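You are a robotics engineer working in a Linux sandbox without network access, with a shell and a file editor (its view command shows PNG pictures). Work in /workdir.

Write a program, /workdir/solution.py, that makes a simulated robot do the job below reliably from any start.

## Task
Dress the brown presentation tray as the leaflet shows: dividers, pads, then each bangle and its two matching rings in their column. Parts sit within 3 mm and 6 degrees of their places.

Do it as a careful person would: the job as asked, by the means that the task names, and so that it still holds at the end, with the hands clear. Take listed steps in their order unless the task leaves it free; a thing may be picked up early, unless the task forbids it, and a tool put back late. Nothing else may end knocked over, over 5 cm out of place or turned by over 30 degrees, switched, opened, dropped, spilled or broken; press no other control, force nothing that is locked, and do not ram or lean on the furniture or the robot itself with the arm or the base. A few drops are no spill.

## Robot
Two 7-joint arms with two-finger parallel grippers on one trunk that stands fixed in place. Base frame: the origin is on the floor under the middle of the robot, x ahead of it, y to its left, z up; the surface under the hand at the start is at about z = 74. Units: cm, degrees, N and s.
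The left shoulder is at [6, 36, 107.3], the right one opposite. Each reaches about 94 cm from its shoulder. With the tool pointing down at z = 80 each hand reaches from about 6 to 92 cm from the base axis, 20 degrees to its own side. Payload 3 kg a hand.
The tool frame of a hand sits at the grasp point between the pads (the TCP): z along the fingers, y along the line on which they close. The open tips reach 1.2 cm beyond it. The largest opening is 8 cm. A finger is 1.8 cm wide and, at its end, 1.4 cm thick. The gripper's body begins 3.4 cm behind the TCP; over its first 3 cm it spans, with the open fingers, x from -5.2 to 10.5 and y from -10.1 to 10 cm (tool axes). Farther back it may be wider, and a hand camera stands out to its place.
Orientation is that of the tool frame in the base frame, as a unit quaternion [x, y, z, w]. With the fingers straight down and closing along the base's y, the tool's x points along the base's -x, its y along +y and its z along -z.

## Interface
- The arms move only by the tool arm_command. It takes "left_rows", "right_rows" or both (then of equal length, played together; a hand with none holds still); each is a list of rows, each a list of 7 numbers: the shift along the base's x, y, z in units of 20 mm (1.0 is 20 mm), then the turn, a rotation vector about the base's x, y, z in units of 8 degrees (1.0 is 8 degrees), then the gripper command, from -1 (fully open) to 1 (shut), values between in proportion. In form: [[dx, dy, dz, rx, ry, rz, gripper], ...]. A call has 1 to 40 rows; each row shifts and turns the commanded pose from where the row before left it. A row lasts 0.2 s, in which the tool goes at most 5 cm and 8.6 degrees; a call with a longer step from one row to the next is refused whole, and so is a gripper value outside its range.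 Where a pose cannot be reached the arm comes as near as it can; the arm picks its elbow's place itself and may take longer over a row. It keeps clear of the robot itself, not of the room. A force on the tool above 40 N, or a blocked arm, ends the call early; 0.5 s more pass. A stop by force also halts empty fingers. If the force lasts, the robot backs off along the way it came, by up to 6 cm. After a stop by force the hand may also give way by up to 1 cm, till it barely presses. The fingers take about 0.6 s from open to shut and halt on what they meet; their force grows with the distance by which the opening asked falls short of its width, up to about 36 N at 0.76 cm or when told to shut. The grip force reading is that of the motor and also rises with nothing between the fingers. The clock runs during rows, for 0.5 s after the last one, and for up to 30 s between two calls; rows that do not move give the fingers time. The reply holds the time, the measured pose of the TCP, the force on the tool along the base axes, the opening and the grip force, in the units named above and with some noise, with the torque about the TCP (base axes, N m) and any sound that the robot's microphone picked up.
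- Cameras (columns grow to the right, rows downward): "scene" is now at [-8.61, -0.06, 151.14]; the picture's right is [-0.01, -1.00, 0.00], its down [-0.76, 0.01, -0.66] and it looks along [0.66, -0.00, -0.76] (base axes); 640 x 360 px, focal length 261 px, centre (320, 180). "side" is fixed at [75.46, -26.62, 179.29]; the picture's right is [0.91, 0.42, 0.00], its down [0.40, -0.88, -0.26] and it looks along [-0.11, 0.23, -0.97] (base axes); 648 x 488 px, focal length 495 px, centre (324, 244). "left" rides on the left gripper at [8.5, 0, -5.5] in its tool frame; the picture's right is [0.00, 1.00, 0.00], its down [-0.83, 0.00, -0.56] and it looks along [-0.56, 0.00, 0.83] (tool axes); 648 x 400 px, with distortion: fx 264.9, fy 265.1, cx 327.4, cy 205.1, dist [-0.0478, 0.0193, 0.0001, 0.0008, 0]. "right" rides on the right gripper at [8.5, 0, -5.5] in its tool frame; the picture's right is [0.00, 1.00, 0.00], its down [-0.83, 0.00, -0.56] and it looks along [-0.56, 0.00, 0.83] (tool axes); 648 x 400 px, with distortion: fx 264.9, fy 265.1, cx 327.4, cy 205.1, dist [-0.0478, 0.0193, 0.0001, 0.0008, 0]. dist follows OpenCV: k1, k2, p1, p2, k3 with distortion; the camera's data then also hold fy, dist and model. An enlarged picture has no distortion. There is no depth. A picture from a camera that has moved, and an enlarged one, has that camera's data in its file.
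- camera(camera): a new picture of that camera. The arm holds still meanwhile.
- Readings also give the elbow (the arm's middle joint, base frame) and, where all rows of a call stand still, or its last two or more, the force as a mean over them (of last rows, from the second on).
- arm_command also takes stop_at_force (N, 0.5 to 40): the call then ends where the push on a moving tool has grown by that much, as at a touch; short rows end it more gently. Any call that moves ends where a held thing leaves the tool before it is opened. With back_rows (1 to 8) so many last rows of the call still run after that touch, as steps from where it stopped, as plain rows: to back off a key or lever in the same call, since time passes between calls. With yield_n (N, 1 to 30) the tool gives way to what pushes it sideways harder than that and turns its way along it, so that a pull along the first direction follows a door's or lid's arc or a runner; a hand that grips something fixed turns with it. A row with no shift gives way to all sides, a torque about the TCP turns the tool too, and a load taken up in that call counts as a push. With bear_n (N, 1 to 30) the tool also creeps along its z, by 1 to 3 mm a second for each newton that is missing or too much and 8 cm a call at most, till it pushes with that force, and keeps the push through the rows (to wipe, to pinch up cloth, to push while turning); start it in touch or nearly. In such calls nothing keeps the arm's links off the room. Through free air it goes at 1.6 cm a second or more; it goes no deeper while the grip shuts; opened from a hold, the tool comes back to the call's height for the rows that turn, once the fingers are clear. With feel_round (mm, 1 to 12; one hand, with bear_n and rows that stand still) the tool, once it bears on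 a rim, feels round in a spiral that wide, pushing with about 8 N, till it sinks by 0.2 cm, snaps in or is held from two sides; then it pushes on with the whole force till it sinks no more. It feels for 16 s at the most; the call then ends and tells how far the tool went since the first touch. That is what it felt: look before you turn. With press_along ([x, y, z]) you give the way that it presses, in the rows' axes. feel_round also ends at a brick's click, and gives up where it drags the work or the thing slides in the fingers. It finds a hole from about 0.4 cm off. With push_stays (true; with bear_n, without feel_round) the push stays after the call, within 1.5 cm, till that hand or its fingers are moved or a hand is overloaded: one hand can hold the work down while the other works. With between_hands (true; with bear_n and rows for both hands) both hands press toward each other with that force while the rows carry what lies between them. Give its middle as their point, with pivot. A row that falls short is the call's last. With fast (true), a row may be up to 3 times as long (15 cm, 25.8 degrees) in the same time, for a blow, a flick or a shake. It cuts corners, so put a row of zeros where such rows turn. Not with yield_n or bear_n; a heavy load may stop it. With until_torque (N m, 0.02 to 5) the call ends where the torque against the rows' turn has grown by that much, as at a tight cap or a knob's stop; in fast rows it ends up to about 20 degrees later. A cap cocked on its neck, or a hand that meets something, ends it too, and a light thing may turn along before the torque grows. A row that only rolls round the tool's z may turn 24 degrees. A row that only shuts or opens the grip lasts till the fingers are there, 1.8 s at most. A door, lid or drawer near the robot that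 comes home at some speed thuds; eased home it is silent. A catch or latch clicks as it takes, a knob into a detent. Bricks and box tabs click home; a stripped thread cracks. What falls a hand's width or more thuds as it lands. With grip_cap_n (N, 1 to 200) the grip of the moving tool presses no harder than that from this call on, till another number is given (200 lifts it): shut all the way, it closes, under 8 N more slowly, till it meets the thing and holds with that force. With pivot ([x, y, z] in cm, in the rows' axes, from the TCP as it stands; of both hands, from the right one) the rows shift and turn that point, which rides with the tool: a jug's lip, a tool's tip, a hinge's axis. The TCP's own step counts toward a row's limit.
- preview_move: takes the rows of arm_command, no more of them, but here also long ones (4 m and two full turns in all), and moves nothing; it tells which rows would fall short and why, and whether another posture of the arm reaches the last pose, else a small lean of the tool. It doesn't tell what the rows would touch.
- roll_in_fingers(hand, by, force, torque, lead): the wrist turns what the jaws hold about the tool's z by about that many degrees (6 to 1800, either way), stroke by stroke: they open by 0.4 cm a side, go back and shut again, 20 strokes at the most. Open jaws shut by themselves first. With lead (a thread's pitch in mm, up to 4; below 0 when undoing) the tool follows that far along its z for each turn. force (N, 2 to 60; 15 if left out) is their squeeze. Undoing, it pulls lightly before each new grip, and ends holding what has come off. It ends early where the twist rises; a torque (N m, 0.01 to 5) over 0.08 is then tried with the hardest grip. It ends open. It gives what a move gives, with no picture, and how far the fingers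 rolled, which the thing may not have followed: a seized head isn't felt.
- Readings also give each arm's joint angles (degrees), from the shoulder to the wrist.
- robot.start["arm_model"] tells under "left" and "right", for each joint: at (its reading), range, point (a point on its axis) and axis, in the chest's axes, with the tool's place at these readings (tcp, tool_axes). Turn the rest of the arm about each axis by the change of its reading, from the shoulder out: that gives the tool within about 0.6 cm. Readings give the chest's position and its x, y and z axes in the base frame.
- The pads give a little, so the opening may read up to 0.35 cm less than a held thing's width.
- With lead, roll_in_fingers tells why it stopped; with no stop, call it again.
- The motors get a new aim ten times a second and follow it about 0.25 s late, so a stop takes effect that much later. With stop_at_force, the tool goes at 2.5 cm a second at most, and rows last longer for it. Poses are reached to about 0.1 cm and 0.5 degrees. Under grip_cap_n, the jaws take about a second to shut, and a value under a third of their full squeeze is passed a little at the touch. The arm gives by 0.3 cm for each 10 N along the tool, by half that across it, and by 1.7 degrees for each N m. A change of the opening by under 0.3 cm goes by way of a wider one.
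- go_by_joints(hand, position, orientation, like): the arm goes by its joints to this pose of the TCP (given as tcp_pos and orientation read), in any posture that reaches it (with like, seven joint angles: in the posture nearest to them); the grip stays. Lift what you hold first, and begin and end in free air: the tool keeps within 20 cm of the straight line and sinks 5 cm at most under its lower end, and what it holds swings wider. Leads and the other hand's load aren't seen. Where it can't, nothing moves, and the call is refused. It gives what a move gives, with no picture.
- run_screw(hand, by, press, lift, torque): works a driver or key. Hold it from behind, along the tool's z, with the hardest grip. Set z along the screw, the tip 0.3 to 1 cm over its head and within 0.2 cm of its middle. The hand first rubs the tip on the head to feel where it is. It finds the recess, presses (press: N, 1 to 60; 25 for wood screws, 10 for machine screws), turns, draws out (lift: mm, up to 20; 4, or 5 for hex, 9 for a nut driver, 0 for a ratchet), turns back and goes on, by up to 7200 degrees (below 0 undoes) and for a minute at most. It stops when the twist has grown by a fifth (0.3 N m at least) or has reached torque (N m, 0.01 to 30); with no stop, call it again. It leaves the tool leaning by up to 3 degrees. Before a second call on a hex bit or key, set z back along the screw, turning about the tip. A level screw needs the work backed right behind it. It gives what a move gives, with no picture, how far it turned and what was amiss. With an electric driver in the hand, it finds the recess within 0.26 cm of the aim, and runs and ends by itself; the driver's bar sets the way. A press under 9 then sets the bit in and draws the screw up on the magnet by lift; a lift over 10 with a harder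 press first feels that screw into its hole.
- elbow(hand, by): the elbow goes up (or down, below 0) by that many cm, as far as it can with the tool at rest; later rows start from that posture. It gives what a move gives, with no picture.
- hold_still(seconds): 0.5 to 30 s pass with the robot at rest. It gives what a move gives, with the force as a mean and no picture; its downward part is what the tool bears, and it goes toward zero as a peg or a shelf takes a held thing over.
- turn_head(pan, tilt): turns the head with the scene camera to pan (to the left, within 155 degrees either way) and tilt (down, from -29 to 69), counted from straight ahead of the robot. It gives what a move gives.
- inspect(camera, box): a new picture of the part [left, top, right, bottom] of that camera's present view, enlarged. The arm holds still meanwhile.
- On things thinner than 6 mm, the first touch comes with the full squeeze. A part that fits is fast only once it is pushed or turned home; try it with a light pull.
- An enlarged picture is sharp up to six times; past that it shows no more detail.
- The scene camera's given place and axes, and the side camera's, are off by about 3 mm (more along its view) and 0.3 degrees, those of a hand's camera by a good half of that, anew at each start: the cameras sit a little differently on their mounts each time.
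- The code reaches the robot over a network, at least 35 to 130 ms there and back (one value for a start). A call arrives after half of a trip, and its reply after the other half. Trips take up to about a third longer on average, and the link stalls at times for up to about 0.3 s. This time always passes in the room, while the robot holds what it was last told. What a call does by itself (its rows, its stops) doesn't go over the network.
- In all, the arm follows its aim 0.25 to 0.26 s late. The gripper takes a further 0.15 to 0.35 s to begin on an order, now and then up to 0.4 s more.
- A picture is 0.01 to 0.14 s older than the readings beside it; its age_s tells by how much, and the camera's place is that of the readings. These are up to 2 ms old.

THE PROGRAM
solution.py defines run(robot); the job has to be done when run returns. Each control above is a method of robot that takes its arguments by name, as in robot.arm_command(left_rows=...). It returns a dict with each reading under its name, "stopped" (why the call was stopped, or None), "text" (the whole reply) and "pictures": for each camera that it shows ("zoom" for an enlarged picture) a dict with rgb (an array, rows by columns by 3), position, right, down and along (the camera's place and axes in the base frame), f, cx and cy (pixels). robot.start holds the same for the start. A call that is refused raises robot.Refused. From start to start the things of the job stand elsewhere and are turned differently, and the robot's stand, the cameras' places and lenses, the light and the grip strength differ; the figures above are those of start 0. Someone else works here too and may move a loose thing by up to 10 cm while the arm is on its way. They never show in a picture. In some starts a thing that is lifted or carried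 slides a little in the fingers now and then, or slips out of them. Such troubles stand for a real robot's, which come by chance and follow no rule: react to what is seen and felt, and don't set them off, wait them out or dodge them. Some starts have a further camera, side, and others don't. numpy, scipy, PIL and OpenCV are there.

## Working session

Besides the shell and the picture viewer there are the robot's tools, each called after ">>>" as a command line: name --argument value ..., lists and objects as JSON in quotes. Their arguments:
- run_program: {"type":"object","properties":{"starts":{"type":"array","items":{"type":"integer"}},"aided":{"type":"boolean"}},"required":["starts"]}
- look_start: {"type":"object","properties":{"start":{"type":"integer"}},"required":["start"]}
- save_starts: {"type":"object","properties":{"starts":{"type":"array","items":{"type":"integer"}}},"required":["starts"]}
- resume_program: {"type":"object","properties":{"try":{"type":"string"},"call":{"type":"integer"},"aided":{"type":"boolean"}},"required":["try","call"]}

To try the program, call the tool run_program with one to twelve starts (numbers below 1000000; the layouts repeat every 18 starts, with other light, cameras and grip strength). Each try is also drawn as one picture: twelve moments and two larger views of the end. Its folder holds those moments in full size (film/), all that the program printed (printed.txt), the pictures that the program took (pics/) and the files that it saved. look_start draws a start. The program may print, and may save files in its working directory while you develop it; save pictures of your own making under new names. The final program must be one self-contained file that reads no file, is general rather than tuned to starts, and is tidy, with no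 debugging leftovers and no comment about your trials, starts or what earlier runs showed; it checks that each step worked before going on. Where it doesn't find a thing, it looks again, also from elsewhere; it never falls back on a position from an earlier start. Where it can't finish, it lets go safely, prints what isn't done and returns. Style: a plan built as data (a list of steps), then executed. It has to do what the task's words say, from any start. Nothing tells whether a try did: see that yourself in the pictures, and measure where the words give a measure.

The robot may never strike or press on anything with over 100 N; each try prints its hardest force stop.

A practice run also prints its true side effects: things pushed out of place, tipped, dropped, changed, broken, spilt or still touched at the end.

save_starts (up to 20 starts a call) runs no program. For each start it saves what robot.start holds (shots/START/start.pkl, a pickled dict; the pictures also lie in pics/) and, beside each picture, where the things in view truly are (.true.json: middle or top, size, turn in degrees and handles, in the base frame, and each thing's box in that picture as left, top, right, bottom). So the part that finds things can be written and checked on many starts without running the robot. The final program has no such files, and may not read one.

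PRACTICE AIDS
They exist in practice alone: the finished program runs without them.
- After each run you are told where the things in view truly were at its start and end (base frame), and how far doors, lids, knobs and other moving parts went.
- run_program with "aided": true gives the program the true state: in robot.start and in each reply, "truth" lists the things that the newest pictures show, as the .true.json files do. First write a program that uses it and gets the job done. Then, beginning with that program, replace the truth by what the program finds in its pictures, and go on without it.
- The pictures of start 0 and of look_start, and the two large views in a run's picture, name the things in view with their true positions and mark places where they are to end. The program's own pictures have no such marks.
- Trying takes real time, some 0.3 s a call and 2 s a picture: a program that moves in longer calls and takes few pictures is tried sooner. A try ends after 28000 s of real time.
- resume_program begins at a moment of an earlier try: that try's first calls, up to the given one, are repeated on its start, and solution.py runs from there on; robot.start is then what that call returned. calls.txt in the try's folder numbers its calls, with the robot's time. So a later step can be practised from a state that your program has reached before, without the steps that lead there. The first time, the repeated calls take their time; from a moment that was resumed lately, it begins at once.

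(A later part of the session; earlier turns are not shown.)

```bash
cd /workdir && wc -l src/* && cat dev/build.sh && cat dev/lg.sh && ls runs | tail -30
```

```text
  212 src/a_geom.py
  107 src/b_parts.py
  346 src/c_vision.py
  165 src/d_hand.py
  178 src/e_bench.py
  204 src/f_planner.py
  504 src/g_job.py
 1716 total
#!/bin/bash
# build.sh [dev ["extra python"]]
cd /workdir
cat src/[a-y]_*.py > solution.py
if [ "$1" = dev ]; then python - "$2" <<'PY'
import sys
open('/workdir/solution.py','a').write(open('/workdir/dev/hook.py').read().replace('#EXTRA',sys.argv[1]))
PY
fi
python -m py_compile solution.py && wc -l solution.py
#!/bin/bash
# lg.sh RUNDIR [grep pattern] ; env FROM, TO = call numbers
awk -v a=${FROM:-0} -v b=${TO:-99999} '/^\[[0-9]+ /{n=substr($1,2)+0; if(n>=a&&n<=b)print}' /workdir/runs/$1/log.txt | grep -E "${2:-.}" | sed 's/  */ /g; s/\[ /[/g; s/ \]/]/g; s/\([][ -]\)0\./\1./g' | cut -c1-${W:-200}
010_start3
011_start0
011_start2
011_start3
011_start5
012_start0
012_start2
012_start3
012_start5
013_start0
013_start1
013_start2
013_start3
013_start4
013_start5
014_start10
014_start6
014_start7
014_start8
014_start9
015_start1
015_start11
015_start12
015_start14
015_start17
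016_start13
016_start15
016_start2
016_start3
016_start4
```

```bash
cd /workdir && cat src/g_job.py
```

```text
# ------------------------------------------------------------------ the plan

# goal: the part's pose in the tray's axes; needs: the steps that have to be done before
Step = namedtuple("Step", "name kind colour goal needs")


def make_plan():
    """The leaflet's steps. Each column has a bangle in one row and its two rings in the other."""
    columns = [("left", PITCH, "red", PITCH / 2), ("middle", 0.0, "yellow", -PITCH / 2), ("right", -PITCH, "green", PITCH / 2)]
    sides = [("left", 1), ("right", -1)]
    plan = [Step("long divider", LONG, "pink", pose(yaw=90), [])]
    plan += [Step(f"{side} short divider", SHORT, "pink", pose([0, s * PITCH / 2, 0]), ["long divider"]) for side, s in sides]
    dividers = [step.name for step in plan]
    plan += [Step(f"{name} bangle pad", BANGLE_PAD, "cream", pose([x, y, 0]), dividers) for name, y, _, x in columns]
    plan += [Step(f"{name} ring pad", RING_PAD, "cream", pose([-x, y, 0]), dividers) for name, y, _, x in columns]
    plan += [Step(f"{colour} bangle", BANGLE, colour, pose([x, y, PAD_HEIGHT + BANGLE.rest]), [f"{name} bangle pad"])
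             for name, y, colour, x in columns]
    plan += [Step(f"{side} {colour} ring", RING, colour, pose([-x, y + s * PEG_OFFSET, PAD_HEIGHT + RING.rest]), [f"{name} ring pad"])
             for name, y, colour, x in columns for side, s in sides]
    return plan


# ------------------------------------------------------------------ doing it

ATTEMPTS, ROUNDS = 8, 2
CARRY_HEIGHT = 5.5                      # of the lowest point of a load, over the tray's floor
TOLERANCE = (0.25, 4.0)                 # cm and degrees

# Over its place: the height of a thing's origin where it first can touch something.
ENTRY = {LONG.name: RIM, SHORT.name: RIM, BANGLE_PAD.name: DIVIDER_HEIGHT, RING_PAD.name: DIVIDER_HEIGHT,
         BANGLE.name: 2.2, RING.name: 3.0}


class Job:
    def __init__(self, robot, plan):
        self.hands = [Hand(robot, "left"), Hand(robot, "right")]
        self.bench = Bench(robot, plan)
        self.planner = Planner(self.bench, self.hands)

    # Getting about.

    def travel(self, hand, target, hang=TIPS + 1.5):
        """Takes the hand to the target, high enough for what hangs below it; the other hand makes way."""
        self.make_way(hand)
        if not within(difference(hand.aim, target), 0.3, 1):
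            if hand.opening:
                hand.raise_elbow()
            height = self.bench.tray.place[2] + CARRY_HEIGHT + hang
            hand.go(*self.planner.route(hand, target, height), stride=3.5 if hand.opening else 2.5, rest=2)

    def park(self, hand):
        if np.linalg.norm(hand.place - hand.home[:3, 3]) > 2:
            hand.raise_elbow()
            if self.bench.tray:
                hand.go(*self.planner.route(hand, hand.home, self.bench.tray.place[2] + 14))
            else:
                hand.go(shifted(hand.aim, UP * max(hand.home[2, 3] - 10 - hand.place[2], 0)), hand.home)
            hand.raise_elbow()

    def make_way(self, hand=None):
        """Parks the hands, but for this one."""
        for other in self.hands:
            if other is not hand:
                self.park(other)

    def view_from(self, hand, H):
        """A picture from that pose, or None where there is none or the hand can't get there."""
        self.make_way(hand)
        if H is None or not hand.can_follow([H]):
            return None
        hand.opening = WIDEST
        self.travel(hand, H)
        return hand.look()

    def side_view(self, hand, point, yaw):
        """A picture of the point that looks along the yaw, one way or the other, or None."""
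        return self.view_from(hand, self.planner.viewpoint(hand, point, 19, wrapped(yaw - hand.bearing(point), 180)))

    def sweep_view(self, points):
        """A picture of these points from the hand on their side, or None."""
        middle = points.mean(0)
        for hand in sorted(self.hands, key=lambda hand: abs(hand.shoulder[1] - middle[1])):
            view = self.view_from(hand, self.planner.viewpoint(hand, middle, 27))
            if view:
                return view
        return None

    # Finding things.

    def measure_tray(self, hand):
        """Looks at the tray from several sides, which also tells how the hand's camera sits."""
        bench = self.bench
        sides = ((21, 75 * hand.sign, 0), (24, 0, 0), (19, -75 * hand.sign, 0), (19, -110 * hand.sign, 24))
        views = [self.view_from(hand, self.planner.viewpoint(hand, bench.tray.place + RIM * UP, *side)) for side in sides]
        views = [view for view in views if view]
        if len(views) < 2:
            raise Trouble(f"the {hand.side} hand can't look at the tray")
        rough = refine(TRAY.shape, bench.tray.pose, views, (0.8, 0.8, 0.4, 0.1, 0.1, 1.0))
        fit, mount = calibrate(TRAY.shape, pose(rough.pose[:3, 3], yaw=yaw_of(rough.pose)), views)
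        if fit.quality < 0.5:
            raise Trouble(f"the {hand.side} hand doesn't see the tray where the head does")
        hand.mount, bench.tray.pose = mount, fit.pose

    def prepare(self):
        """Finds the tray, sets all three cameras right by it, and then looks for the parts."""
        bench = self.bench
        self.make_way()
        bench.find_furniture()
        seen = bench.tray.pose
        for hand in self.hands:
            self.measure_tray(hand)
        self.make_way()
        if not within(difference(seen, bench.find_tray()), 0.4, 1.5):
            raise Trouble("the tray has been moved")
        bench.correct(seen)
        bench.survey(DIVIDERS + PADS + BANDS, bench.zoom, bench.tray.place)
        bench.holders = [Thing(HOLDERS[thing.kind.name], thing.pose) for thing in bench.loose if thing.kind.name in HOLDERS]

    def find_tray_again(self):
        """Lets the head look for the tray. Tells whether it has been moved."""
        self.make_way()
        T = self.bench.find_tray()
        moved = not within(difference(self.bench.tray.pose, T), 0.4, 1.5)
        if moved:
            self.bench.move_tray(T)
        return moved

    def look_at_tray(self, hand, H, hang=TIPS + 1.5):
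        """A picture from H, by which the tray is measured anew. If it has been moved, H goes along."""
        local = inverse(self.bench.tray.pose) @ H
        for last in (False, True):
            self.travel(hand, self.bench.tray.pose @ local, hang)
            view = hand.look()
            if self.bench.follow_tray([view]) or last:
                return view
            self.find_tray_again()

    def searches(self, thing, view):
        """Ever wider and slower searches for a thing: what each finds, and how good a find makes the next needless."""
        bench, kind, blockers = self.bench, thing.kind, self.bench.blockers(thing)
        step = 0.2 if kind is RING else 0.3
        if thing.quality:
            yield filter(None, [recognise(kind, thing.pose, view, blockers, (0.5, 0.5, 0.5, 5, 5, 3))]), 0.7
            yield spot(kind, view, thing.place + grid(span(-2, 2, step), span(-2, 2, step), [0]), step, blockers, 2), 0.45
        around = bench.places_near(thing.place, 12, step, kind.rest + 0.2)
        yield spot(kind, view, around, step, blockers, 5), 0.45 if thing.quality else 0.7
        heaped = np.vstack([bench.places_near(thing.place, 12, 1.5 * step, kind.rest + lift) for lift in (0.3, 1.3, 2.5)])
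        yield spot(kind, view, heaped, 1.5 * step, blockers, 5, True), 0.55
        for place in stains(thing, view, around, blockers) if kind is RING else ():
            closer = view.enlarged(bench.robot, place + grid((-4, 4), (-4, 4), [0]))
            yield spot(kind, closer, heaped[np.linalg.norm(heaped - place, axis=1) < 2.5], 1.5 * step, blockers, 3, True), 0.45

    def sight(self, thing, view):
        """Finds the thing in the view, where it was or near by. If it isn't there, it is forgotten."""
        bench, kind = self.bench, thing.kind
        best, score = None, 0.3 if kind is RING else 0.42
        for sightings, enough in self.searches(thing, view) if view else ():
            for seen in sightings:
                if seen.colour == thing.colour and bench.likelihood(seen, thing) > score:
                    best, score = seen, bench.likelihood(seen, thing)
            if score > enough:
                break
        if not best:
            bench.loose.remove(thing)
            bench.mirages.append(thing)
            raise Trouble("it isn't where it was")
        sunk, ray = max(bench.resting_place(kind, best.place)[2] - best.place[2], 0), view.eye - best.place
        thing.pose, thing.quality = nearest_copy(kind, shifted(best.pose, sunk * ray / ray[2]), thing.pose), best.quality

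    def locate(self, thing, views):
        """Measures the thing in views from afar and from close by. Tells whether the last one bears that out."""
        kind, blockers, starts = thing.kind, self.bench.blockers(thing), [thing.pose]
        if kind is RING:
            ray = thing.place + span(-3, 3, 0.15)[:, None] * unit(thing.place - views[0].eye)
            starts += [T for _, T in search(kind.shape, views[-1], [thing.pose[:3, :3]], ray, 0.2, blockers)]
        lean = 8 if kind is RING else 3
        doubt = (0.3, 0.3, 0.5, 0.5 if kind in DIVIDERS and tilt_of(thing.pose) < 5 else lean, lean, 2)
        fit = max((refine_at_rest(kind.shape, T, views, doubt, blockers) for T in starts), key=lambda fit: fit.quality)
        if refine(kind.shape, fit.pose, views[-1:], (0.05, 0.05, 0.05, 0.5, 0.5, 0.5), blockers).quality < CREDIBLE:
            return False
        thing.pose = nearest_copy(kind, fit.pose, thing.pose)
        return True

    def find(self, step):
        """A loose thing for the step: one that is known, or else one that a new look shows."""
        bench = self.bench
        for any_way, look in itertools.product((False, True), (bench.zoom, self.sweep_view)):
            if not bench.matching(step.kind, step.colour):
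                if look == bench.zoom:
                    self.make_way()
                clues = [thing.place for thing in bench.loose + bench.mirages if thing.kind is step.kind]
                bench.survey((step.kind,), look, clues[-1] if clues else bench.tray.place, any_way)
        things = bench.matching(step.kind, step.colour)
        if not things:
            raise Trouble("it isn't to be seen")
        goal = apply(bench.tray.pose, step.goal[:3, 3])
        thing = min(things, key=lambda thing: np.linalg.norm(thing.place - goal) * (thing.quality > 0))
        if not thing.quality:
            self.sight(thing, self.sweep_view(thing.points))
        return thing

    # Taking a thing.

    def choose(self, thing, goal):
        moves, direct = self.planner.first_leg(thing, goal)
        for move in moves:
            self.make_way(move.hand)
            if move.hand.can_follow([shifted(move.pick, 8 * UP), move.pick, shifted(move.pick, 6 * UP), shifted(move.put, 6 * UP), move.put]):
                return move, direct
        thing.quality = 0
        raise Trouble("no hand can bring it there")

    def approach(self, thing, goal):
        """Brings a hand close over the thing, looking on the way. Gives the move, and whether it ends at the goal."""
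        views = []
        for _ in range(7):
            move, direct = self.choose(thing, goal)
            hand, planned = move.hand, thing.pose

            def pick():
                return thing.pose @ inverse(planned) @ move.pick

            if not views:
                hand.opening = WIDEST
                far = thing.kind in (*DIVIDERS, RING) and self.side_view(hand, thing.place, yaw_of(move.pick) + 90)
                if not far:
                    self.travel(hand, shifted(move.pick, 9 * UP))
                views = [far or hand.look()]
                self.sight(thing, views[0])
                if not within(difference(planned, thing.pose), 2, 10):
                    continue
            hand.opening = move.grasp.wide
            self.travel(hand, shifted(pick(), 4 * UP))
            views.append(hand.look())
            if not self.locate(thing, views):
                views = []
            elif within(difference(planned, thing.pose), 2, 10):
                points = self.bench.points_near(thing.place, thing)
                if len(views) > 2 or self.bench.crowding(pick(), hand.opening, points) < 0.25:
                    return move._replace(pick=pick()), direct
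        thing.quality = 0
        raise Trouble("it doesn't show clearly")

    def take(self, move, way=UP):
        """Comes in against the way and grips. Gives the thing's pose in the hand."""
        hand, hold = move.hand, move.grasp.hold
        hand.go(shifted(move.pick, 3 * way))
        if hand.feel(shifted(move.pick, -0.5 * hold.flat * way)) and (hand.place - move.pick[:3, 3]) @ way > 0.3:
            self.planner.blocked.append(move.pick)
            raise Trouble("the fingers met something on the way down")
        hand.grip(0)
        if not max(hold.width - 0.45, 0.12) < hand.width < hold.width + 0.3:
            self.planner.blocked.append(move.pick)
            raise Trouble(f"the fingers closed to {hand.width} cm")
        return pose(apply(inverse(hand.pose), move.pick[:3, 3]) * [1, 0, 1]) @ inverse(move.grasp.frame)

    @staticmethod
    def holds(move):
        width = move.grasp.hold.width
        return not move.hand.opening and max(width - 0.7, 0.12) < move.hand.width < width + 0.3

    def check_hold(self, move):
        if not self.holds(move):
            raise Trouble("it slipped out of the fingers")

    def hand_over(self, thing, move, held, goal):
        """Holds out a divider that lay flat, for the other hand to grip its faces. Gives that hand's move and hold."""
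        giver, shape = move.hand, thing.kind.shape
        self.travel(giver, pose(move.put[:3, 3], giver.aim[:3, :3]))
        giver.go(move.put, rest=2)
        views = [giver.look()]
        self.check_hold(move)
        thing.pose = refine(shape, giver.pose @ held, views, (0.4, 0.1, 0.2, 8, 2, 5), (), inverse(held)).pose
        onward, planned = self.planner.take_over(thing, giver, goal), thing.pose
        taker, way = onward.hand, onward.pick[:3, 2]
        try:
            taker.opening = 4.5
            for back in (18, 4):
                taker.raise_elbow()
                taker.go(shifted(onward.pick, back * way), rest=3)
            views.append(taker.look())
            thing.pose = refine(shape, thing.pose, views, (0.2, 0.3, 0.2, 3, 1, 2)).pose
            onward = onward._replace(pick=thing.pose @ inverse(planned) @ onward.pick)
            held = self.take(onward, way)
        except Exception:
            self.withdraw(taker)
            raise
        return onward, held

    @staticmethod
    def withdraw(hand):
        hand.grip(4.5)
        hand.go(shifted(hand.aim, 16 * hand.aim[:3, 2]), stride=2)

    # Putting it down.

    def measure_hold(self, thing, move, held, view):
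        """The thing's pose in the hand, as the view shows it: where it was gripped, or slid down a little."""
        hand, kind = move.hand, thing.kind
        thing.pose = hand.pose @ held
        views = [view, self.bench.tray_view(hand)] if kind in DIVIDERS else [view]
        frame = inverse(thing.pose) @ pose(apply(thing.pose, move.grasp.hold.contact[:3, 3]), yaw=yaw_of(hand.pose))
        roll, spin = (0.3, 0.3) if kind in DIVIDERS else (2.5, 1) if kind in BANDS else (0.5, 2)
        doubts = [(0.12, 0.06, 0.12, roll, 2, spin), (0.15 if kind is RING else 0.5, 0.06, 0.6, roll, 6, 2 * spin)]
        fit, slid = (refine(kind.shape, thing.pose, views, doubt, (), frame) for doubt in doubts)
        fit = slid if slid.quality > fit.quality + 0.04 else fit
        if fit.quality > CREDIBLE:
            thing.pose = nearest_copy(kind, fit.pose, thing.pose)
        return inverse(hand.pose) @ thing.pose

    def press_home(self, move, target, gap, reaches):
        """Lowers a thing to within gap of the target, feeling round where it stands on an edge. Tells whether it got there."""
        hand = move.hand
        hand.feel(shifted(target, -0.4 * UP), 3 if move.grasp.hold.drop else 5)
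        for reach in reaches:
            self.check_hold(move)
            if hand.place[2] > target[2, 3] + gap:
                hand.play([hand.aim] * 2, bear_n=8, feel_round=reach, press_along=[0, 0, -1])
        self.check_hold(move)
        return hand.place[2] < target[2, 3] + gap

    @staticmethod
    def ease_off(hand, target):
        """Lifts the fingers just clear of what they stand on, right over the target."""
        clear = shifted(target, UP * (hand.place[2] + 0.2 - target[2, 3]))
        hand.go(clear, rest=1)
        hand.steady(clear)

    def put(self, thing, move, held, goal):
        """Carries the thing to the goal (in the tray's axes) and sets it down there, still in the fingers."""
        hand, hold, kind, bench = move.hand, move.grasp.hold, thing.kind, self.bench
        like = inverse(bench.tray.pose) @ move.put @ held
        hang = move.put[2, 3] - (move.put @ held)[2, 3] + kind.rest
        show = move.put
        if kind is SHORT:
            turned = [pose(move.put[:3, 3], turn([0, 0, yaw]) @ move.put[:3, :3]) for yaw in (-90, 90)]
            show = min(turned, key=lambda H: abs(hand.heading(H) - hand.heading(hand.aim)) + 999 * (not hand.reaches(H)))
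        show = inverse(bench.tray.pose) @ shifted(show, UP * (bench.tray.place[2] + CARRY_HEIGHT + hang - show[2, 3]))
        for tries in range(3):
            if tries == 2:
                self.find_tray_again()
            thing.pose = bench.tray.pose @ show @ held
            view = self.look_at_tray(hand, bench.tray.pose @ show, hang)
            self.check_hold(move)
            held = self.measure_hold(thing, move, held, view)
            target = bench.tray.pose @ nearest_copy(kind, goal, like) @ inverse(held)
            entry = shifted(target, UP * (ENTRY[kind.name] + 0.5))
            hand.go(shifted(entry, UP * max(hand.place[2] - entry[2, 3], 0)), entry, stride=1.5, rest=1)
            if self.press_home(move, target, 0.4 + 1.1 * hold.drop, {BANGLE.name: (), RING.name: (4,)}.get(kind.name, (2, 2, 3))):
                if kind in BANDS:
                    self.ease_off(hand, target)
                thing.pose = hand.pose @ held
                return
            hand.go(shifted(hand.aim, 2.5 * UP), stride=1.0)
        raise Trouble("it doesn't go into its place")

    def set_down(self, thing, move, H):
        """Puts the thing aside, with the hand at H; if the way there is barred, right where the hand is."""
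        hand = move.hand
        try:
            hand.go(shifted(hand.aim, 2 * UP), stride=1.0)
            self.travel(hand, shifted(H, 2 * UP), hang=3.5)
        finally:
            self.check_hold(move)
            hand.feel(shifted(hand.aim, UP * (H[2, 3] - 1.2 - hand.aim[2, 3])), 3)
            thing.pose = hand.pose @ inverse(move.grasp.setting) @ (LYING if move.grasp.hold.flat else np.eye(4))

    def let_go(self, thing, move):
        """Opens the fingers and lifts them away. If they have lost the thing, it is to be looked for on their way."""
        hand = move.hand
        if not hand.opening and not self.holds(move):
            back = (move.pick[:3, 3] - hand.place) * [1, 1, 0]
            place = (hand.pose @ inverse(move.grasp.frame))[:3, 3] + unit(back) * min(np.linalg.norm(back) / 2, 6)
            thing.pose, thing.quality = pose(self.bench.resting_place(thing.kind, place), yaw=yaw_of(thing.pose)), 0
        hand.grip(min(max(move.grasp.hold.slack, hand.opening, hand.width + 0.5), WIDEST))
        self.clear(hand)

    @staticmethod
    def clear(hand):
        hand.go(shifted(hand.aim, 3 * UP), stride=1.0)
        hand.opening = WIDEST
        hand.go(shifted(hand.aim, 4 * UP), rest=3)

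    def draw(self, thing, move):
        """Presses the fingertips on the thing and draws it along."""
        hand, way = move.hand, move.put[:3, 3] - move.pick[:3, 3]
        hand.opening = move.grasp.wide
        self.travel(hand, shifted(move.pick, 2.5 * UP))
        hand.steady(shifted(move.pick, 2.5 * UP))
        try:
            if hand.feel(shifted(move.pick, -0.6 * UP)):
                poses = hand.path(hand.aim, shifted(hand.aim, way), 0.2)
                hand.play(poses + poses[-1:] * 2, bear_n=3, press_along=[0, 0, -1])
                thing.pose = shifted(thing.pose, way)
        finally:
            self.clear(hand)

    # Checking.

    def sits_right(self, step, thing, views):
        """Measures a thing that should be in its place: as if it lay there, and as if it might not."""
        goal, shape, blockers = self.bench.tray.pose @ step.goal, step.kind.shape, self.bench.blockers(thing)
        seated = refine(shape, goal, views, (0.2, 0.2, 0.03, 0.2, 0.2, 1.5), blockers)
        free = refine(shape, goal, views, (0.4, 0.4, 0.8, 0.5 if step.kind in DIVIDERS else 5, 5, 3), blockers)
        fit = free if free.quality > seated.quality + 0.17 else seated
        thing.pose, thing.quality = nearest_copy(step.kind, fit.pose, goal), fit.quality
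        return fit.quality > 0.3 and within(difference(goal, thing.pose), *TOLERANCE)

    def in_place(self, step, thing, hand):
        """Checks the thing that the hand has just let go of; if need be, also from the side."""
        views = [self.look_at_tray(hand, hand.aim)]
        if step.kind not in DIVIDERS and self.sits_right(step, thing, views):
            return True
        views += filter(None, [self.side_view(hand, apply(self.bench.tray.pose, step.goal[:3, 3]) + UP, yaw_of(hand.pose) + 90)])
        self.bench.follow_tray(views)
        return self.sits_right(step, thing, views)

    def review(self):
        """Looks over the tray once more. What has left its place counts as loose again."""
        bench, middle = self.bench, self.bench.tray.place + UP
        self.find_tray_again()
        views = [self.view_from(hand, self.planner.viewpoint(hand, middle, 24, 45 * hand.sign)) for hand in self.hands]
        views = [view for view in views if view]
        bench.follow_tray(views)
        for step in bench.plan:
            thing, hand = bench.placed.get(step.name), self.hands[int(step.goal[1, 3] < 0)]
            if thing and not self.sits_right(step, thing, views):
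                close = [self.side_view(hand, thing.place + UP, yaw) for yaw in (0, 90)]
                if not self.sits_right(step, thing, [view for view in close if view]):
                    print(f"{step.name}: it has left its place")
                    bench.loose.append(bench.placed.pop(step.name))

    # A step.

    def carry(self, thing, step):
        """Brings the thing to its place, or first to a handier spot. Gives the hand, and whether it was its place."""
        goal = self.bench.tray.pose @ step.goal
        move, direct = self.approach(thing, goal)
        try:
            held = self.take(move)
            if move.grasp.hold.flat and direct:
                giver = move.hand
                move, held = self.hand_over(thing, move, held, goal)
                self.withdraw(giver)
            if direct:
                self.put(thing, move, held, step.goal)
            else:
                self.set_down(thing, move, move.put)
        except Exception:
            if self.holds(move):
                self.set_down(thing, move, self.planner.put_aside(thing, move))
            raise
        finally:
            self.let_go(thing, move)
        return move.hand, direct

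    def attempt(self, step):
        bench = self.bench
        thing = self.find(step)
        drag = self.planner.drag(thing, bench.tray.pose @ step.goal)
        if drag:
            self.draw(thing, drag)
        hand, direct = (drag.hand, True) if drag and thing.kind is BANGLE else self.carry(thing, step)
        if not direct:
            hand, direct = self.carry(thing, step)
        if not (direct and self.in_place(step, thing, hand)):
            raise Trouble("it doesn't sit in its place")
        thing.pose = bench.tray.pose @ step.goal
        bench.loose.remove(thing)
        bench.placed[step.name] = thing

    def is_due(self, step):
        """Whether a step is still to do, what it needs is there, and nothing lies on top of it."""
        placed = self.bench.placed
        covered = any(step.name in other.needs and other.name in placed for other in self.bench.plan)
        return step.name not in placed and not covered and all(name in placed for name in step.needs)


def persist(name, action, *arguments):
    """Tries an action till it works. Tells whether it did."""
    for _ in range(ATTEMPTS):
        try:
            action(*arguments)
            return True
        except Exception as trouble:
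            print(f"{name}: {trouble}")
    return False


def run(robot):
    plan = make_plan()
    job = Job(robot, plan)
    if persist("finding the tray", job.prepare):
        for _ in range(ROUNDS):
            for step in filter(job.is_due, plan):
                persist(step.name, job.attempt, step)
            persist("looking it over", job.review)
            if not any(map(job.is_due, plan)):
                break
    persist("clearing the hands", job.make_way)
    undone = [step.name for step in plan if step.name not in job.bench.placed]
    print("Not done: " + ", ".join(undone) if undone else "The tray is dressed.")
```

```bash
cd /workdir && cat src/a_geom.py src/b_parts.py src/d_hand.py
```

```text
import itertools
from collections import namedtuple
from dataclasses import dataclass

import cv2
import numpy as np
from scipy.spatial import cKDTree
from scipy.spatial.transform import Rotation


# ------------------------------------------------------------------ poses (4 x 4; cm and degrees)

def turn(vector):
    return Rotation.from_rotvec(vector, degrees=True).as_matrix()


def turn_vector(matrix):
    return Rotation.from_matrix(matrix).as_rotvec(degrees=True)


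def pose(place=(0, 0, 0), axes=None, yaw=0.0):
    T = np.eye(4)
    T[:3, :3] = turn([0, 0, yaw]) if axes is None else axes
    T[:3, 3] = place
    return T


def inverse(T):
    return pose(-T[:3, :3].T @ T[:3, 3], T[:3, :3].T)


def apply(T, points):
    return np.asarray(points, float) @ T[:3, :3].T + T[:3, 3]


def nudged(T, step):
    """T moved by a shift and a turn vector, both in its own axes."""
    return T @ pose(step[:3], turn(step[3:]))


def shifted(T, shift):
    return pose(shift) @ T


def difference(A, B):
    """The step for which nudged(A, step) is B."""
    D = inverse(A) @ B
    return np.r_[D[:3, 3], turn_vector(D[:3, :3])]


def within(step, distance, angle):
    return np.linalg.norm(step[:3]) < distance and np.linalg.norm(step[3:]) < angle


def yaw_of(T):
    return float(np.degrees(np.arctan2(T[1, 0] - T[0, 1], T[0, 0] + T[1, 1])))


def tilt_of(T):
    return float(np.degrees(np.arccos(np.clip(abs(T[2, 2]), 0, 1))))


def wrapped(angle, period=360.0):
    return (angle + period / 2) % period - period / 2


def unit(v):
    return v / (np.linalg.norm(v, axis=-1, keepdims=True) + 1e-12)


def span(low, high, step):
    return np.linspace(low, high, int(np.ceil((high - low) / step - 1e-9)) + 1)


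def grid(*axes):
    return np.stack(np.meshgrid(*axes, indexing="ij"), -1).reshape(-1, len(axes))


# ------------------------------------------------------------------ shapes

class Box:
    def __init__(self, x, y, z):
        self.low, self.high = np.sort(np.array([x, y, z], float), axis=1).T

    def holds(self, points, margin=0.0):
        return ((points > self.low - margin) & (points < self.high + margin)).all(-1)

    def edges(self, spacing):
        """Rows of: point, direction, the normals on either side, sharpness, length."""
        rows, axes = [], np.eye(3)
        middle, half = (self.low + self.high) / 2, (self.high - self.low) / 2
        for k, a, b in itertools.product(range(3), (-1, 1), (-1, 1)):
            n1, n2 = a * axes[(k + 1) % 3], b * axes[(k + 2) % 3]
            count = max(1, round(2 * half[k] / spacing))
            for t in (np.arange(count) + 0.5) / count * 2 - 1:
                rows.append(np.r_[middle + (n1 + n2 + t * axes[k]) * half, axes[k], n1, n2, 1, 2 * half[k] / count])
        return np.array(rows)

    def skin(self, spacing):
        points = grid(*[span(a, b, spacing) for a, b in zip(self.low, self.high)])
        return points[~self.holds(points, -1e-6)]


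class Lathe:
    """A body of revolution about z. Its profile of (radius, z) runs counter-clockwise."""

    def __init__(self, profile, y=0.0, smooth=()):
        self.profile, self.axis, self.smooth = np.array(profile, float), np.array([0, y, 0.0]), smooth
        radius, z = self.profile[:, 0].max(), self.profile[:, 1]
        self.low, self.high = self.axis + [-radius, -radius, z.min()], self.axis + [radius, radius, z.max()]
        self.sides = np.roll(self.profile, -1, 0) - self.profile
        self.normals = unit(self.sides[:, ::-1] * [1, -1])

    def holds(self, points, margin=0.0):
        r, z = np.hypot(points[..., 0], points[..., 1] - self.axis[1]), points[..., 2]
        inside = np.ones(r.shape, bool)
        for start, side, normal in zip(self.profile, self.sides, self.normals):
            if start[0] > 0 or side[0] > 0:
                inside &= (r - start[0]) * normal[0] + (z - start[1]) * normal[1] < margin
        return inside

    @staticmethod
    def spun(pair, angles):
        return np.stack([pair[0] * np.cos(angles), pair[0] * np.sin(angles), np.full(len(angles), pair[1])], 1)

    def edges(self, spacing):
        count = 8 * max(5, round(self.high[0] * np.pi / 4 / spacing))
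        angles, half, ones = np.arange(count) * 2 * np.pi / count, np.pi / count, np.ones((count, 1))
        rows = []
        for k, (corner, side, normal) in enumerate(zip(self.profile, self.sides, self.normals)):
            if corner[0] > 0:
                rows.append(np.hstack([self.axis + self.spun(corner, angles), self.spun((1, 0), angles + np.pi / 2),
                                       self.spun(self.normals[k - 1], angles), self.spun(normal, angles),
                                       ones * (k not in self.smooth), ones * 2 * half * corner[0]]))
            if corner[0] > 0 and normal[0] > 0.1:
                pieces = max(1, round(np.linalg.norm(side) / spacing))
                for t in (np.arange(pieces) + 0.5) / pieces:
                    rows.append(np.hstack([self.axis + self.spun(corner + t * side, angles), self.spun(unit(side), angles),
                                           self.spun(normal, angles - half), self.spun(normal, angles + half),
                                           ones * 0, ones * np.linalg.norm(side) / pieces]))
        return np.vstack(rows)

    def skin(self, spacing):
        rows = []
        for corner, side in zip(self.profile, self.sides):
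            for t in span(0, 1, spacing / np.linalg.norm(side))[:-1]:
                pair = corner + t * side
                rows.append(self.axis + self.spun(pair, span(0, 2 * np.pi, spacing / max(pair[0], spacing))[:-1]))
        return np.vstack(rows)


class Shape:
    """A union of solids, with the edges that a camera can see of it.

    stress gives each edge point its weight, so that telling features count for more.
    """

    def __init__(self, solids, spacing=0.15, stress=None, rounding=0.0):
        self.solids, self.rounding = solids, rounding
        self.low = np.min([s.low for s in solids], 0)
        self.high = np.max([s.high for s in solids], 0)
        self.corners = grid(*zip(self.low, self.high))
        self.skin = np.vstack([s.skin(max(0.3, 2 * spacing)) for s in solids])
        rows = np.vstack([s.edges(spacing) for s in solids])
        point, n1, n2 = rows[:, 0:3], rows[:, 6:9], rows[:, 9:12]
        free = np.ones(len(rows), bool)
        for a, b in ((n1, n2), (n2, n1)):
            free &= ~self.holds(point + 0.02 * a - 0.01 * b) & ~self.holds(point + 0.02 * a + 0.01 * b)
        if stress:
            rows[:, 13] *= stress(point)
        self.rows = rows[free & (rows[:, 13] > 0)]

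    def holds(self, points, margin=0.0):
        inside = np.zeros(points.shape[:-1], bool)
        for solid in self.solids:
            inside |= solid.holds(points, margin)
        return inside

    def hides(self, points, eye, margin):
        """Whether the shape, grown by margin, lies between each point and the eye."""
        hidden = np.zeros(len(points), bool)
        ray = eye - points + 1e-9
        origins, slowness = points.T.copy(), 1 / ray.T.copy()
        for solid in [self, *self.solids]:
            a, b = ((bound[:, None] - origins) * slowness for bound in (solid.low - margin, solid.high + margin))
            enter, leave = np.minimum(a, b).max(0, initial=0), np.maximum(a, b).min(0, initial=1)
            hit = np.flatnonzero((enter < leave) & ~hidden)
            if len(hit) and isinstance(solid, Lathe):
                t = np.linspace(enter[hit], leave[hit], 24)
                hit = hit[solid.holds(points[hit] + t[..., None] * ray[hit], margin).any(0)]
            if solid is not self:
                hidden[hit] = True
            elif not len(hit):
                break
        return hidden

    def outline(self, eye, count):
        """About count points, evenly spread on the edges seen from the eye, and their directions."""
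        point, along, n1, n2, sharp, length = np.split(self.rows, [3, 6, 9, 12, 13], 1)
        sight = unit(eye - point)
        f1, f2 = (sight * n1).sum(1), (sight * n2).sum(1)
        seen = ((f1 > 0) != (f2 > 0)) | ((sharp[:, 0] > 0) & (np.minimum(f1, f2) > 0.03))
        seen = np.flatnonzero(seen)
        seen = seen[~self.hides(point[seen], eye, -0.025)]
        run = np.cumsum(length[seen, 0] * np.linalg.norm(np.cross(along[seen], sight[seen]), axis=1))
        seen = seen[np.unique(np.searchsorted(run, (np.arange(count) + 0.5) / count * run[-1]))]
        point, along, n1, n2 = point[seen], along[seen], n1[seen], n2[seen]
        across = unit(np.cross(along, sight[seen]))
        across *= np.sign((across * (n1 + n2)).sum(1, keepdims=True))
        across = np.where((np.minimum(f1, f2)[seen] > 0)[:, None], unit(n1 + n2), across)
        return point + self.rounding * sharp[seen] * (across - n1 - n2), along


# ------------------------------------------------------------------ the things of the job
# Each has its origin in the middle of its underside, except for the round ones (their middle)
# and the tray (the middle of its floor).

TABLE_Z, MAT_THICKNESS = 74.0, 1.0
PITCH, RIM, FLOOR = 7.5, 1.8, 0.5
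DIVIDER_HEIGHT, PAD_HEIGHT, PEG_OFFSET = 2.5, 1.0, 1.8


def tray_shape():
    inner_x, inner_y, wall, groove, slot = 7.35, 11.1, 0.9, 0.4, 0.18
    z = (-FLOOR, RIM)
    solids = [Box((-inner_x, inner_x), (-inner_y, inner_y), (-FLOOR, 0))]
    for s in (-1, 1):
        solids.append(Box((s * (inner_x + groove), s * (inner_x + wall)), (-inner_y - wall, inner_y + wall), z))
        solids.append(Box((-inner_x - groove, inner_x + groove), (s * (inner_y + groove), s * (inner_y + wall)), z))
        for y in ((-inner_y, -PITCH / 2 - slot), (-PITCH / 2 + slot, PITCH / 2 - slot), (PITCH / 2 + slot, inner_y)):
            solids.append(Box((s * inner_x, s * (inner_x + groove)), y, z))
        for x in ((-inner_x - groove, -slot), (slot, inner_x + groove)):
            solids.append(Box(x, (s * inner_y, s * (inner_y + groove)), z))
    return Shape(solids, stress=lambda p: p[:, 2] > RIM - 0.01)


def divider_shape(length, notches, notch_on_top):
    """It lies along its x."""
    lower, upper = (0, DIVIDER_HEIGHT / 2), (DIVIDER_HEIGHT / 2, DIVIDER_HEIGHT)
    whole, cut = (lower, upper) if notch_on_top else (upper, lower)
    ends = [-length / 2] + [x + s * 0.19 for x in notches for s in (-1, 1)] + [length / 2]
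    solids = [Box((-length / 2, length / 2), (-0.15, 0.15), whole)]
    solids += [Box(x, (-0.15, 0.15), cut) for x in zip(ends[::2], ends[1::2])]
    return Shape(solids, spacing=0.06, stress=lambda p: np.where(np.abs(p[:, :1] - ends).min(1) < 0.01, 4, 1))


def pad_shape(posts):
    base = Box((-3.55, 3.55), (-3.55, 3.55), (0.08, PAD_HEIGHT))
    return Shape([base] + posts, stress=lambda p: np.where(p[:, 2] > PAD_HEIGHT + 0.01, 2, 1), rounding=0.08)


def post(radius, shoulder, top_radius, top, y=0.0):
    return Lathe([(0, 0.5), (radius, 0.5), (radius, shoulder), (top_radius, top), (0, top)], y, smooth=(2, 3))


def band_shape(inner, edge, outer, half):
    belly = outer - (outer - edge) / 4
    profile = [(inner, -half), (edge, -half), (belly, -half / 2), (outer, 0), (belly, half / 2), (edge, half), (inner, half)]
    return Shape([Lathe(profile, smooth=(1, 2, 3, 4, 5))])


# rest: height of the origin over what it lies on; period: the turn after which it looks the same
Kind = namedtuple("Kind", "name shape rest period colours")
RESINS = ("red", "yellow", "green")
LONG = Kind("long divider", divider_shape(22.85, (-PITCH / 2, PITCH / 2), True), 0.0, 180, ("pink",))
SHORT = Kind("short divider", divider_shape(15.35, (0,), False), 0.0, 180, ("pink",))
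BANGLE_PAD = Kind("bangle pad", pad_shape([post(2.5, 2.95, 2.33, 3.2)]), 0.0, 90, ("cream",))
RING_PAD = Kind("ring pad", pad_shape([post(0.75, 3.2, 0.41, 4.0, s * PEG_OFFSET) for s in (-1, 1)]), 0.0, 180, ("cream",))
BANGLE = Kind("bangle", band_shape(2.9, 3.19, 3.3, 0.8), 0.8, 0, RESINS)
RING = Kind("ring", band_shape(0.88, 1.1, 1.17, 0.38), 0.4, 0, RESINS)
TRAY = Kind("tray", tray_shape(), FLOOR, 180, ())
LEAFLET = Kind("leaflet", Shape([Box((0, 0.05), (-21, 21), (0, 29.7))], spacing=0.4), 0.0, 360, ())
MAT = Kind("mat", Shape([Box((-13.9, 13.9), (-42, 42), (0, MAT_THICKNESS))], spacing=0.3), 0.0, 180, ())
DIVIDERS, PADS, BANDS = (LONG, SHORT), (BANGLE_PAD, RING_PAD), (BANGLE, RING)

# What the dividers and the rings stand in at first, in their own axes.
RACK = Kind("rack", Shape([Box((s * 4.8, s * 6.6), (-1.7, 1.7), (-0.25, 0.8)) for s in (-1, 1)]), 0.25, 180, ())
STAND = Kind("stand", Shape([Lathe([(0, -1.4), (0.9, -1.4), (0.9, -0.4), (0, -0.4)])]), 1.4, 0, ())
HOLDERS = {LONG.name: RACK, SHORT.name: RACK, RING.name: STAND}

# Ranges of log(red / green) and log(green / blue) against white, and the share of a thing that has to show them.
TINTS = {"red": ((0.3, 2.0), (-0.3, 0.17), 0.17),
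         "yellow": ((0.02, 0.3), (0.33, 2.0), 0.34),
         "green": ((-2.0, -0.06), (-0.03, 0.6), 0.17),
         "pink": ((0.07, 0.27), (-0.12, 0.12), 0.45),
         "cream": ((-0.15, 0.15), (-0.13, 0.17), 0.6)}


@dataclass(eq=False)
class Thing:
    kind: Kind
    pose: np.ndarray
    colour: str = ""
    quality: float = 1.0

    @property
    def place(self):
        return self.pose[:3, 3]

    @property
    def points(self):
        return apply(self.pose, self.kind.shape.skin)

    def holds(self, points, margin=0.0):
        return self.kind.shape.holds(apply(inverse(self.pose), points), margin)

    def hides(self, points, eye, margin=0.08):
        back = inverse(self.pose)
        return self.kind.shape.hides(apply(back, points), apply(back, eye), margin)


def copies(kind, T, step=15):
    """The poses that look the same as T."""
    return [T @ pose(yaw=angle) for angle in np.arange(0, 360, kind.period or step)]


def nearest_copy(kind, T, like):
    angle = yaw_of(inverse(T) @ like)
    return T @ pose(yaw=angle - wrapped(angle, kind.period) if kind.period else angle)


# ------------------------------------------------------------------ the hands
# A hand's pose has its origin at the TCP, z back along the fingers, y along the line on which they
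# close and x away from the camera.

FLIP = np.diag([-1.0, 1.0, -1.0])
UP = np.array([0.0, 0.0, 1.0])
CAMERA, SIGHT = np.array([-8.5, 0.0, 5.5]), np.array([0.56, 0.0, -0.83])
TIPS, WIDEST, FULL_STRETCH = 1.2, 8.0, 71.2
BODY = [Box((-2.6, 2.6), (-10.2, 10.2), (3.5, 12)), Box((-11, -2), (-1.6, 1.6), (5, 10.5)),
        Box((2, 5.4), (-4, 4), (4.5, 8.5)), Box((-7.5, 7.5), (-7.5, 7.5), (11, 26))]


class Trouble(Exception):
    """Something didn't go as planned."""


def finger(opening, side):
    pieces = ((0.0, 1.45, (-TIPS, 0.8)), (0.4, 2.05, (0.8, 2.1)), (0.0, 2.65, (2.1, 3.5)))
    return [Box((-0.9, 0.9), (side * (opening / 2 + a), side * (opening / 2 + b)), z) for a, b, z in pieces]


def corners_of(boxes, margin=0.0):
    return np.vstack([grid(*zip(box.low - margin, box.high + margin)) for box in boxes])


class Hand:
    def __init__(self, robot, side):
        self.robot, self.side, self.sign = robot, side, 1 if side == "left" else -1
        self.shoulder = np.array(robot.start["chest position"]) + [6, 36 * self.sign, 0]
        self.home = pose(self.shoulder + [34, 6 * self.sign, 3])
        self.white = white_of(robot.start["pictures"][side])
        self.mount = np.zeros(6)
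        self.read(robot.start)
        self.aim, self.opening = self.pose, min(self.width, WIDEST)

    def read(self, reply):
        axes = Rotation.from_quat(reply[self.side + "_orientation"]).as_matrix()
        self.pose = pose(reply[self.side + "_tcp_pos"], axes @ FLIP)
        self.elbow = np.array(reply[self.side + "_elbow"])
        self.width = reply[self.side + "_width"]
        self.force = np.array(reply[self.side + "_contact_force"])
        self.moment = np.array(reply[self.side + "_moment"])

    @property
    def place(self):
        return self.pose[:3, 3]

    # What the arm can do.

    def bearing(self, point):
        return float(np.degrees(np.arctan2(point[1] - self.shoulder[1], point[0] - self.shoulder[0])))

    def twist(self, H):
        """The last joint's angle from the middle of its range."""
        return wrapped(yaw_of(H) - self.bearing(H[:3, 3]) + 45 * self.sign)

    def heading(self, H):
        """The yaw, counted the way that the last joint has to turn."""
        return self.twist(H) + self.bearing(H[:3, 3]) - 45 * self.sign

    def stretch(self, H):
        """The distance from the shoulder to the wrist."""
        flange = H[:3, 3] + 20.7 * H[:3, 2] - self.shoulder
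        along = flange @ H[:3, 2]
        return float(np.hypot(along, np.linalg.norm(flange - along * H[:3, 2]) - 8.8))

    def reaches(self, H):
        return H[2, 2] > 0.6 and 22 < self.stretch(H) < FULL_STRETCH and abs(self.twist(H)) < 145

    def path(self, A, B, stride):
        """The poses after A up to B, a row apart."""
        yaws = np.array([self.heading(A), self.heading(B)])
        tilts = np.array([turn_vector(H[:3, :3] @ turn([0, 0, -yaw])) for H, yaw in zip((A, B), yaws)])
        angle = np.hypot(np.ptp(yaws), np.linalg.norm(tilts[1] - tilts[0]))
        count = int(max(np.linalg.norm(B[:3, 3] - A[:3, 3]) / stride, angle / 7.5)) + 1
        shares = [np.array([1 - k / count, k / count]) for k in range(1, count + 1)]
        return [pose(s @ [A[:3, 3], B[:3, 3]], turn(s @ tilts) @ turn([0, 0, s @ yaws])) for s in shares]

    def rows(self, poses):
        grip = float(np.clip(1 - 2 * self.opening / WIDEST, -1, 1))
        return [[*map(float, (B[:3, 3] - A[:3, 3]) / 2), *map(float, turn_vector(B[:3, :3] @ A[:3, :3].T) / 8), grip]
                for A, B in zip(poses, poses[1:])]

    def can_follow(self, targets):
        poses = [self.aim]
        for target in targets:
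            poses += self.path(poses[-1], target, 100)[::-8][::-1]
        try:
            reply = self.robot.preview_move(**{self.side + "_rows": self.rows(poses)})
        except self.robot.Refused:
            return True
        return "fall short" not in reply["text"]

    # Moves.

    def play(self, poses, **options):
        """Runs the poses as rows, and keeps track of the pose that the arm is aiming at. Tells what stopped it."""
        reply = self.robot.arm_command(**{self.side + "_rows": self.rows([self.aim] + poses)}, **options)
        self.read(reply)
        start, self.aim = self.aim, poses[-1]
        error = difference(self.aim, self.pose)
        if reply["stopped"] or "bear_n" in options or not within(error, 0.7, 3):
            self.aim = self.pose
        elif np.linalg.norm(self.aim[:3, 3] - start[:3, 3]) > 1 and np.linalg.norm(self.force) < 2.5:
            self.aim = nudged(self.aim, 0.3 * error)
        return reply["stopped"]

    def go(self, *targets, stride=3.5, rest=0):
        """Moves through free air."""
        for waypoints in (targets, targets[-1:]):
            poses = []
            for target in waypoints:
                poses += self.path(poses[-1] if poses else self.aim, target, stride)
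            poses += poses[-1:] * rest
            for first in range(0, len(poses), 40):
                stopped = self.play(poses[first:first + 40])
                if stopped:
                    raise Trouble(stopped.split(";")[0])
            error = difference(targets[-1], self.pose)
            if within(error, 0.7, 3):
                return
            if not within(error, 3, 12):
                break
        raise Trouble(f"the {self.side} arm fell short")

    def steady(self, target):
        """Works the small error of a move out, as far as the joints' friction lets it."""
        for _ in range(5):
            error = (target[:3, 3] - self.place) * [1, 1, 0]
            if np.linalg.norm(error) < 0.06:
                return
            self.play([shifted(self.aim, 0.6 * error)] * 2)

    def feel(self, target, force=4.0):
        """Moves slowly to the target, or till it touches something. Tells whether it did."""
        start = self.aim
        stride = max(0.25, np.linalg.norm(target[:3, 3] - start[:3, 3]) / 30)
        stopped = self.play(self.path(start, target, stride)[:39] + [target], stop_at_force=force)
        if stopped:
            way = target[:3, 3] - start[:3, 3]
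            share = np.clip((self.place - start[:3, 3]) @ way / (way @ way + 1e-9), 0, 1)
            on_line = nudged(start, share * difference(start, target))
            if np.linalg.norm(on_line[:3, 3] - self.place) < 0.4:
                self.aim = on_line
        return bool(stopped)

    def grip(self, opening, **options):
        self.opening = opening
        self.play([self.aim], **options)

    def raise_elbow(self):
        """Undoes the elbow's drift to one side, where it would come near the wall or block the head's view."""
        sideways = unit(np.cross(UP, self.place - self.shoulder))
        if abs((self.elbow - self.shoulder) @ sideways) > 7:
            self.read(self.robot.elbow(hand=self.side, by=20))
            self.aim = self.pose

    def look(self):
        """A picture from the hand's camera, with the fingers masked."""
        view = View(self.robot.camera(camera=self.side)["pictures"][self.side], self.mount, self.white, self.side)
        for side in (-1, 1):
            view.cover(apply(self.pose, corners_of(finger(self.width, side), 0.1)))
        return view
```

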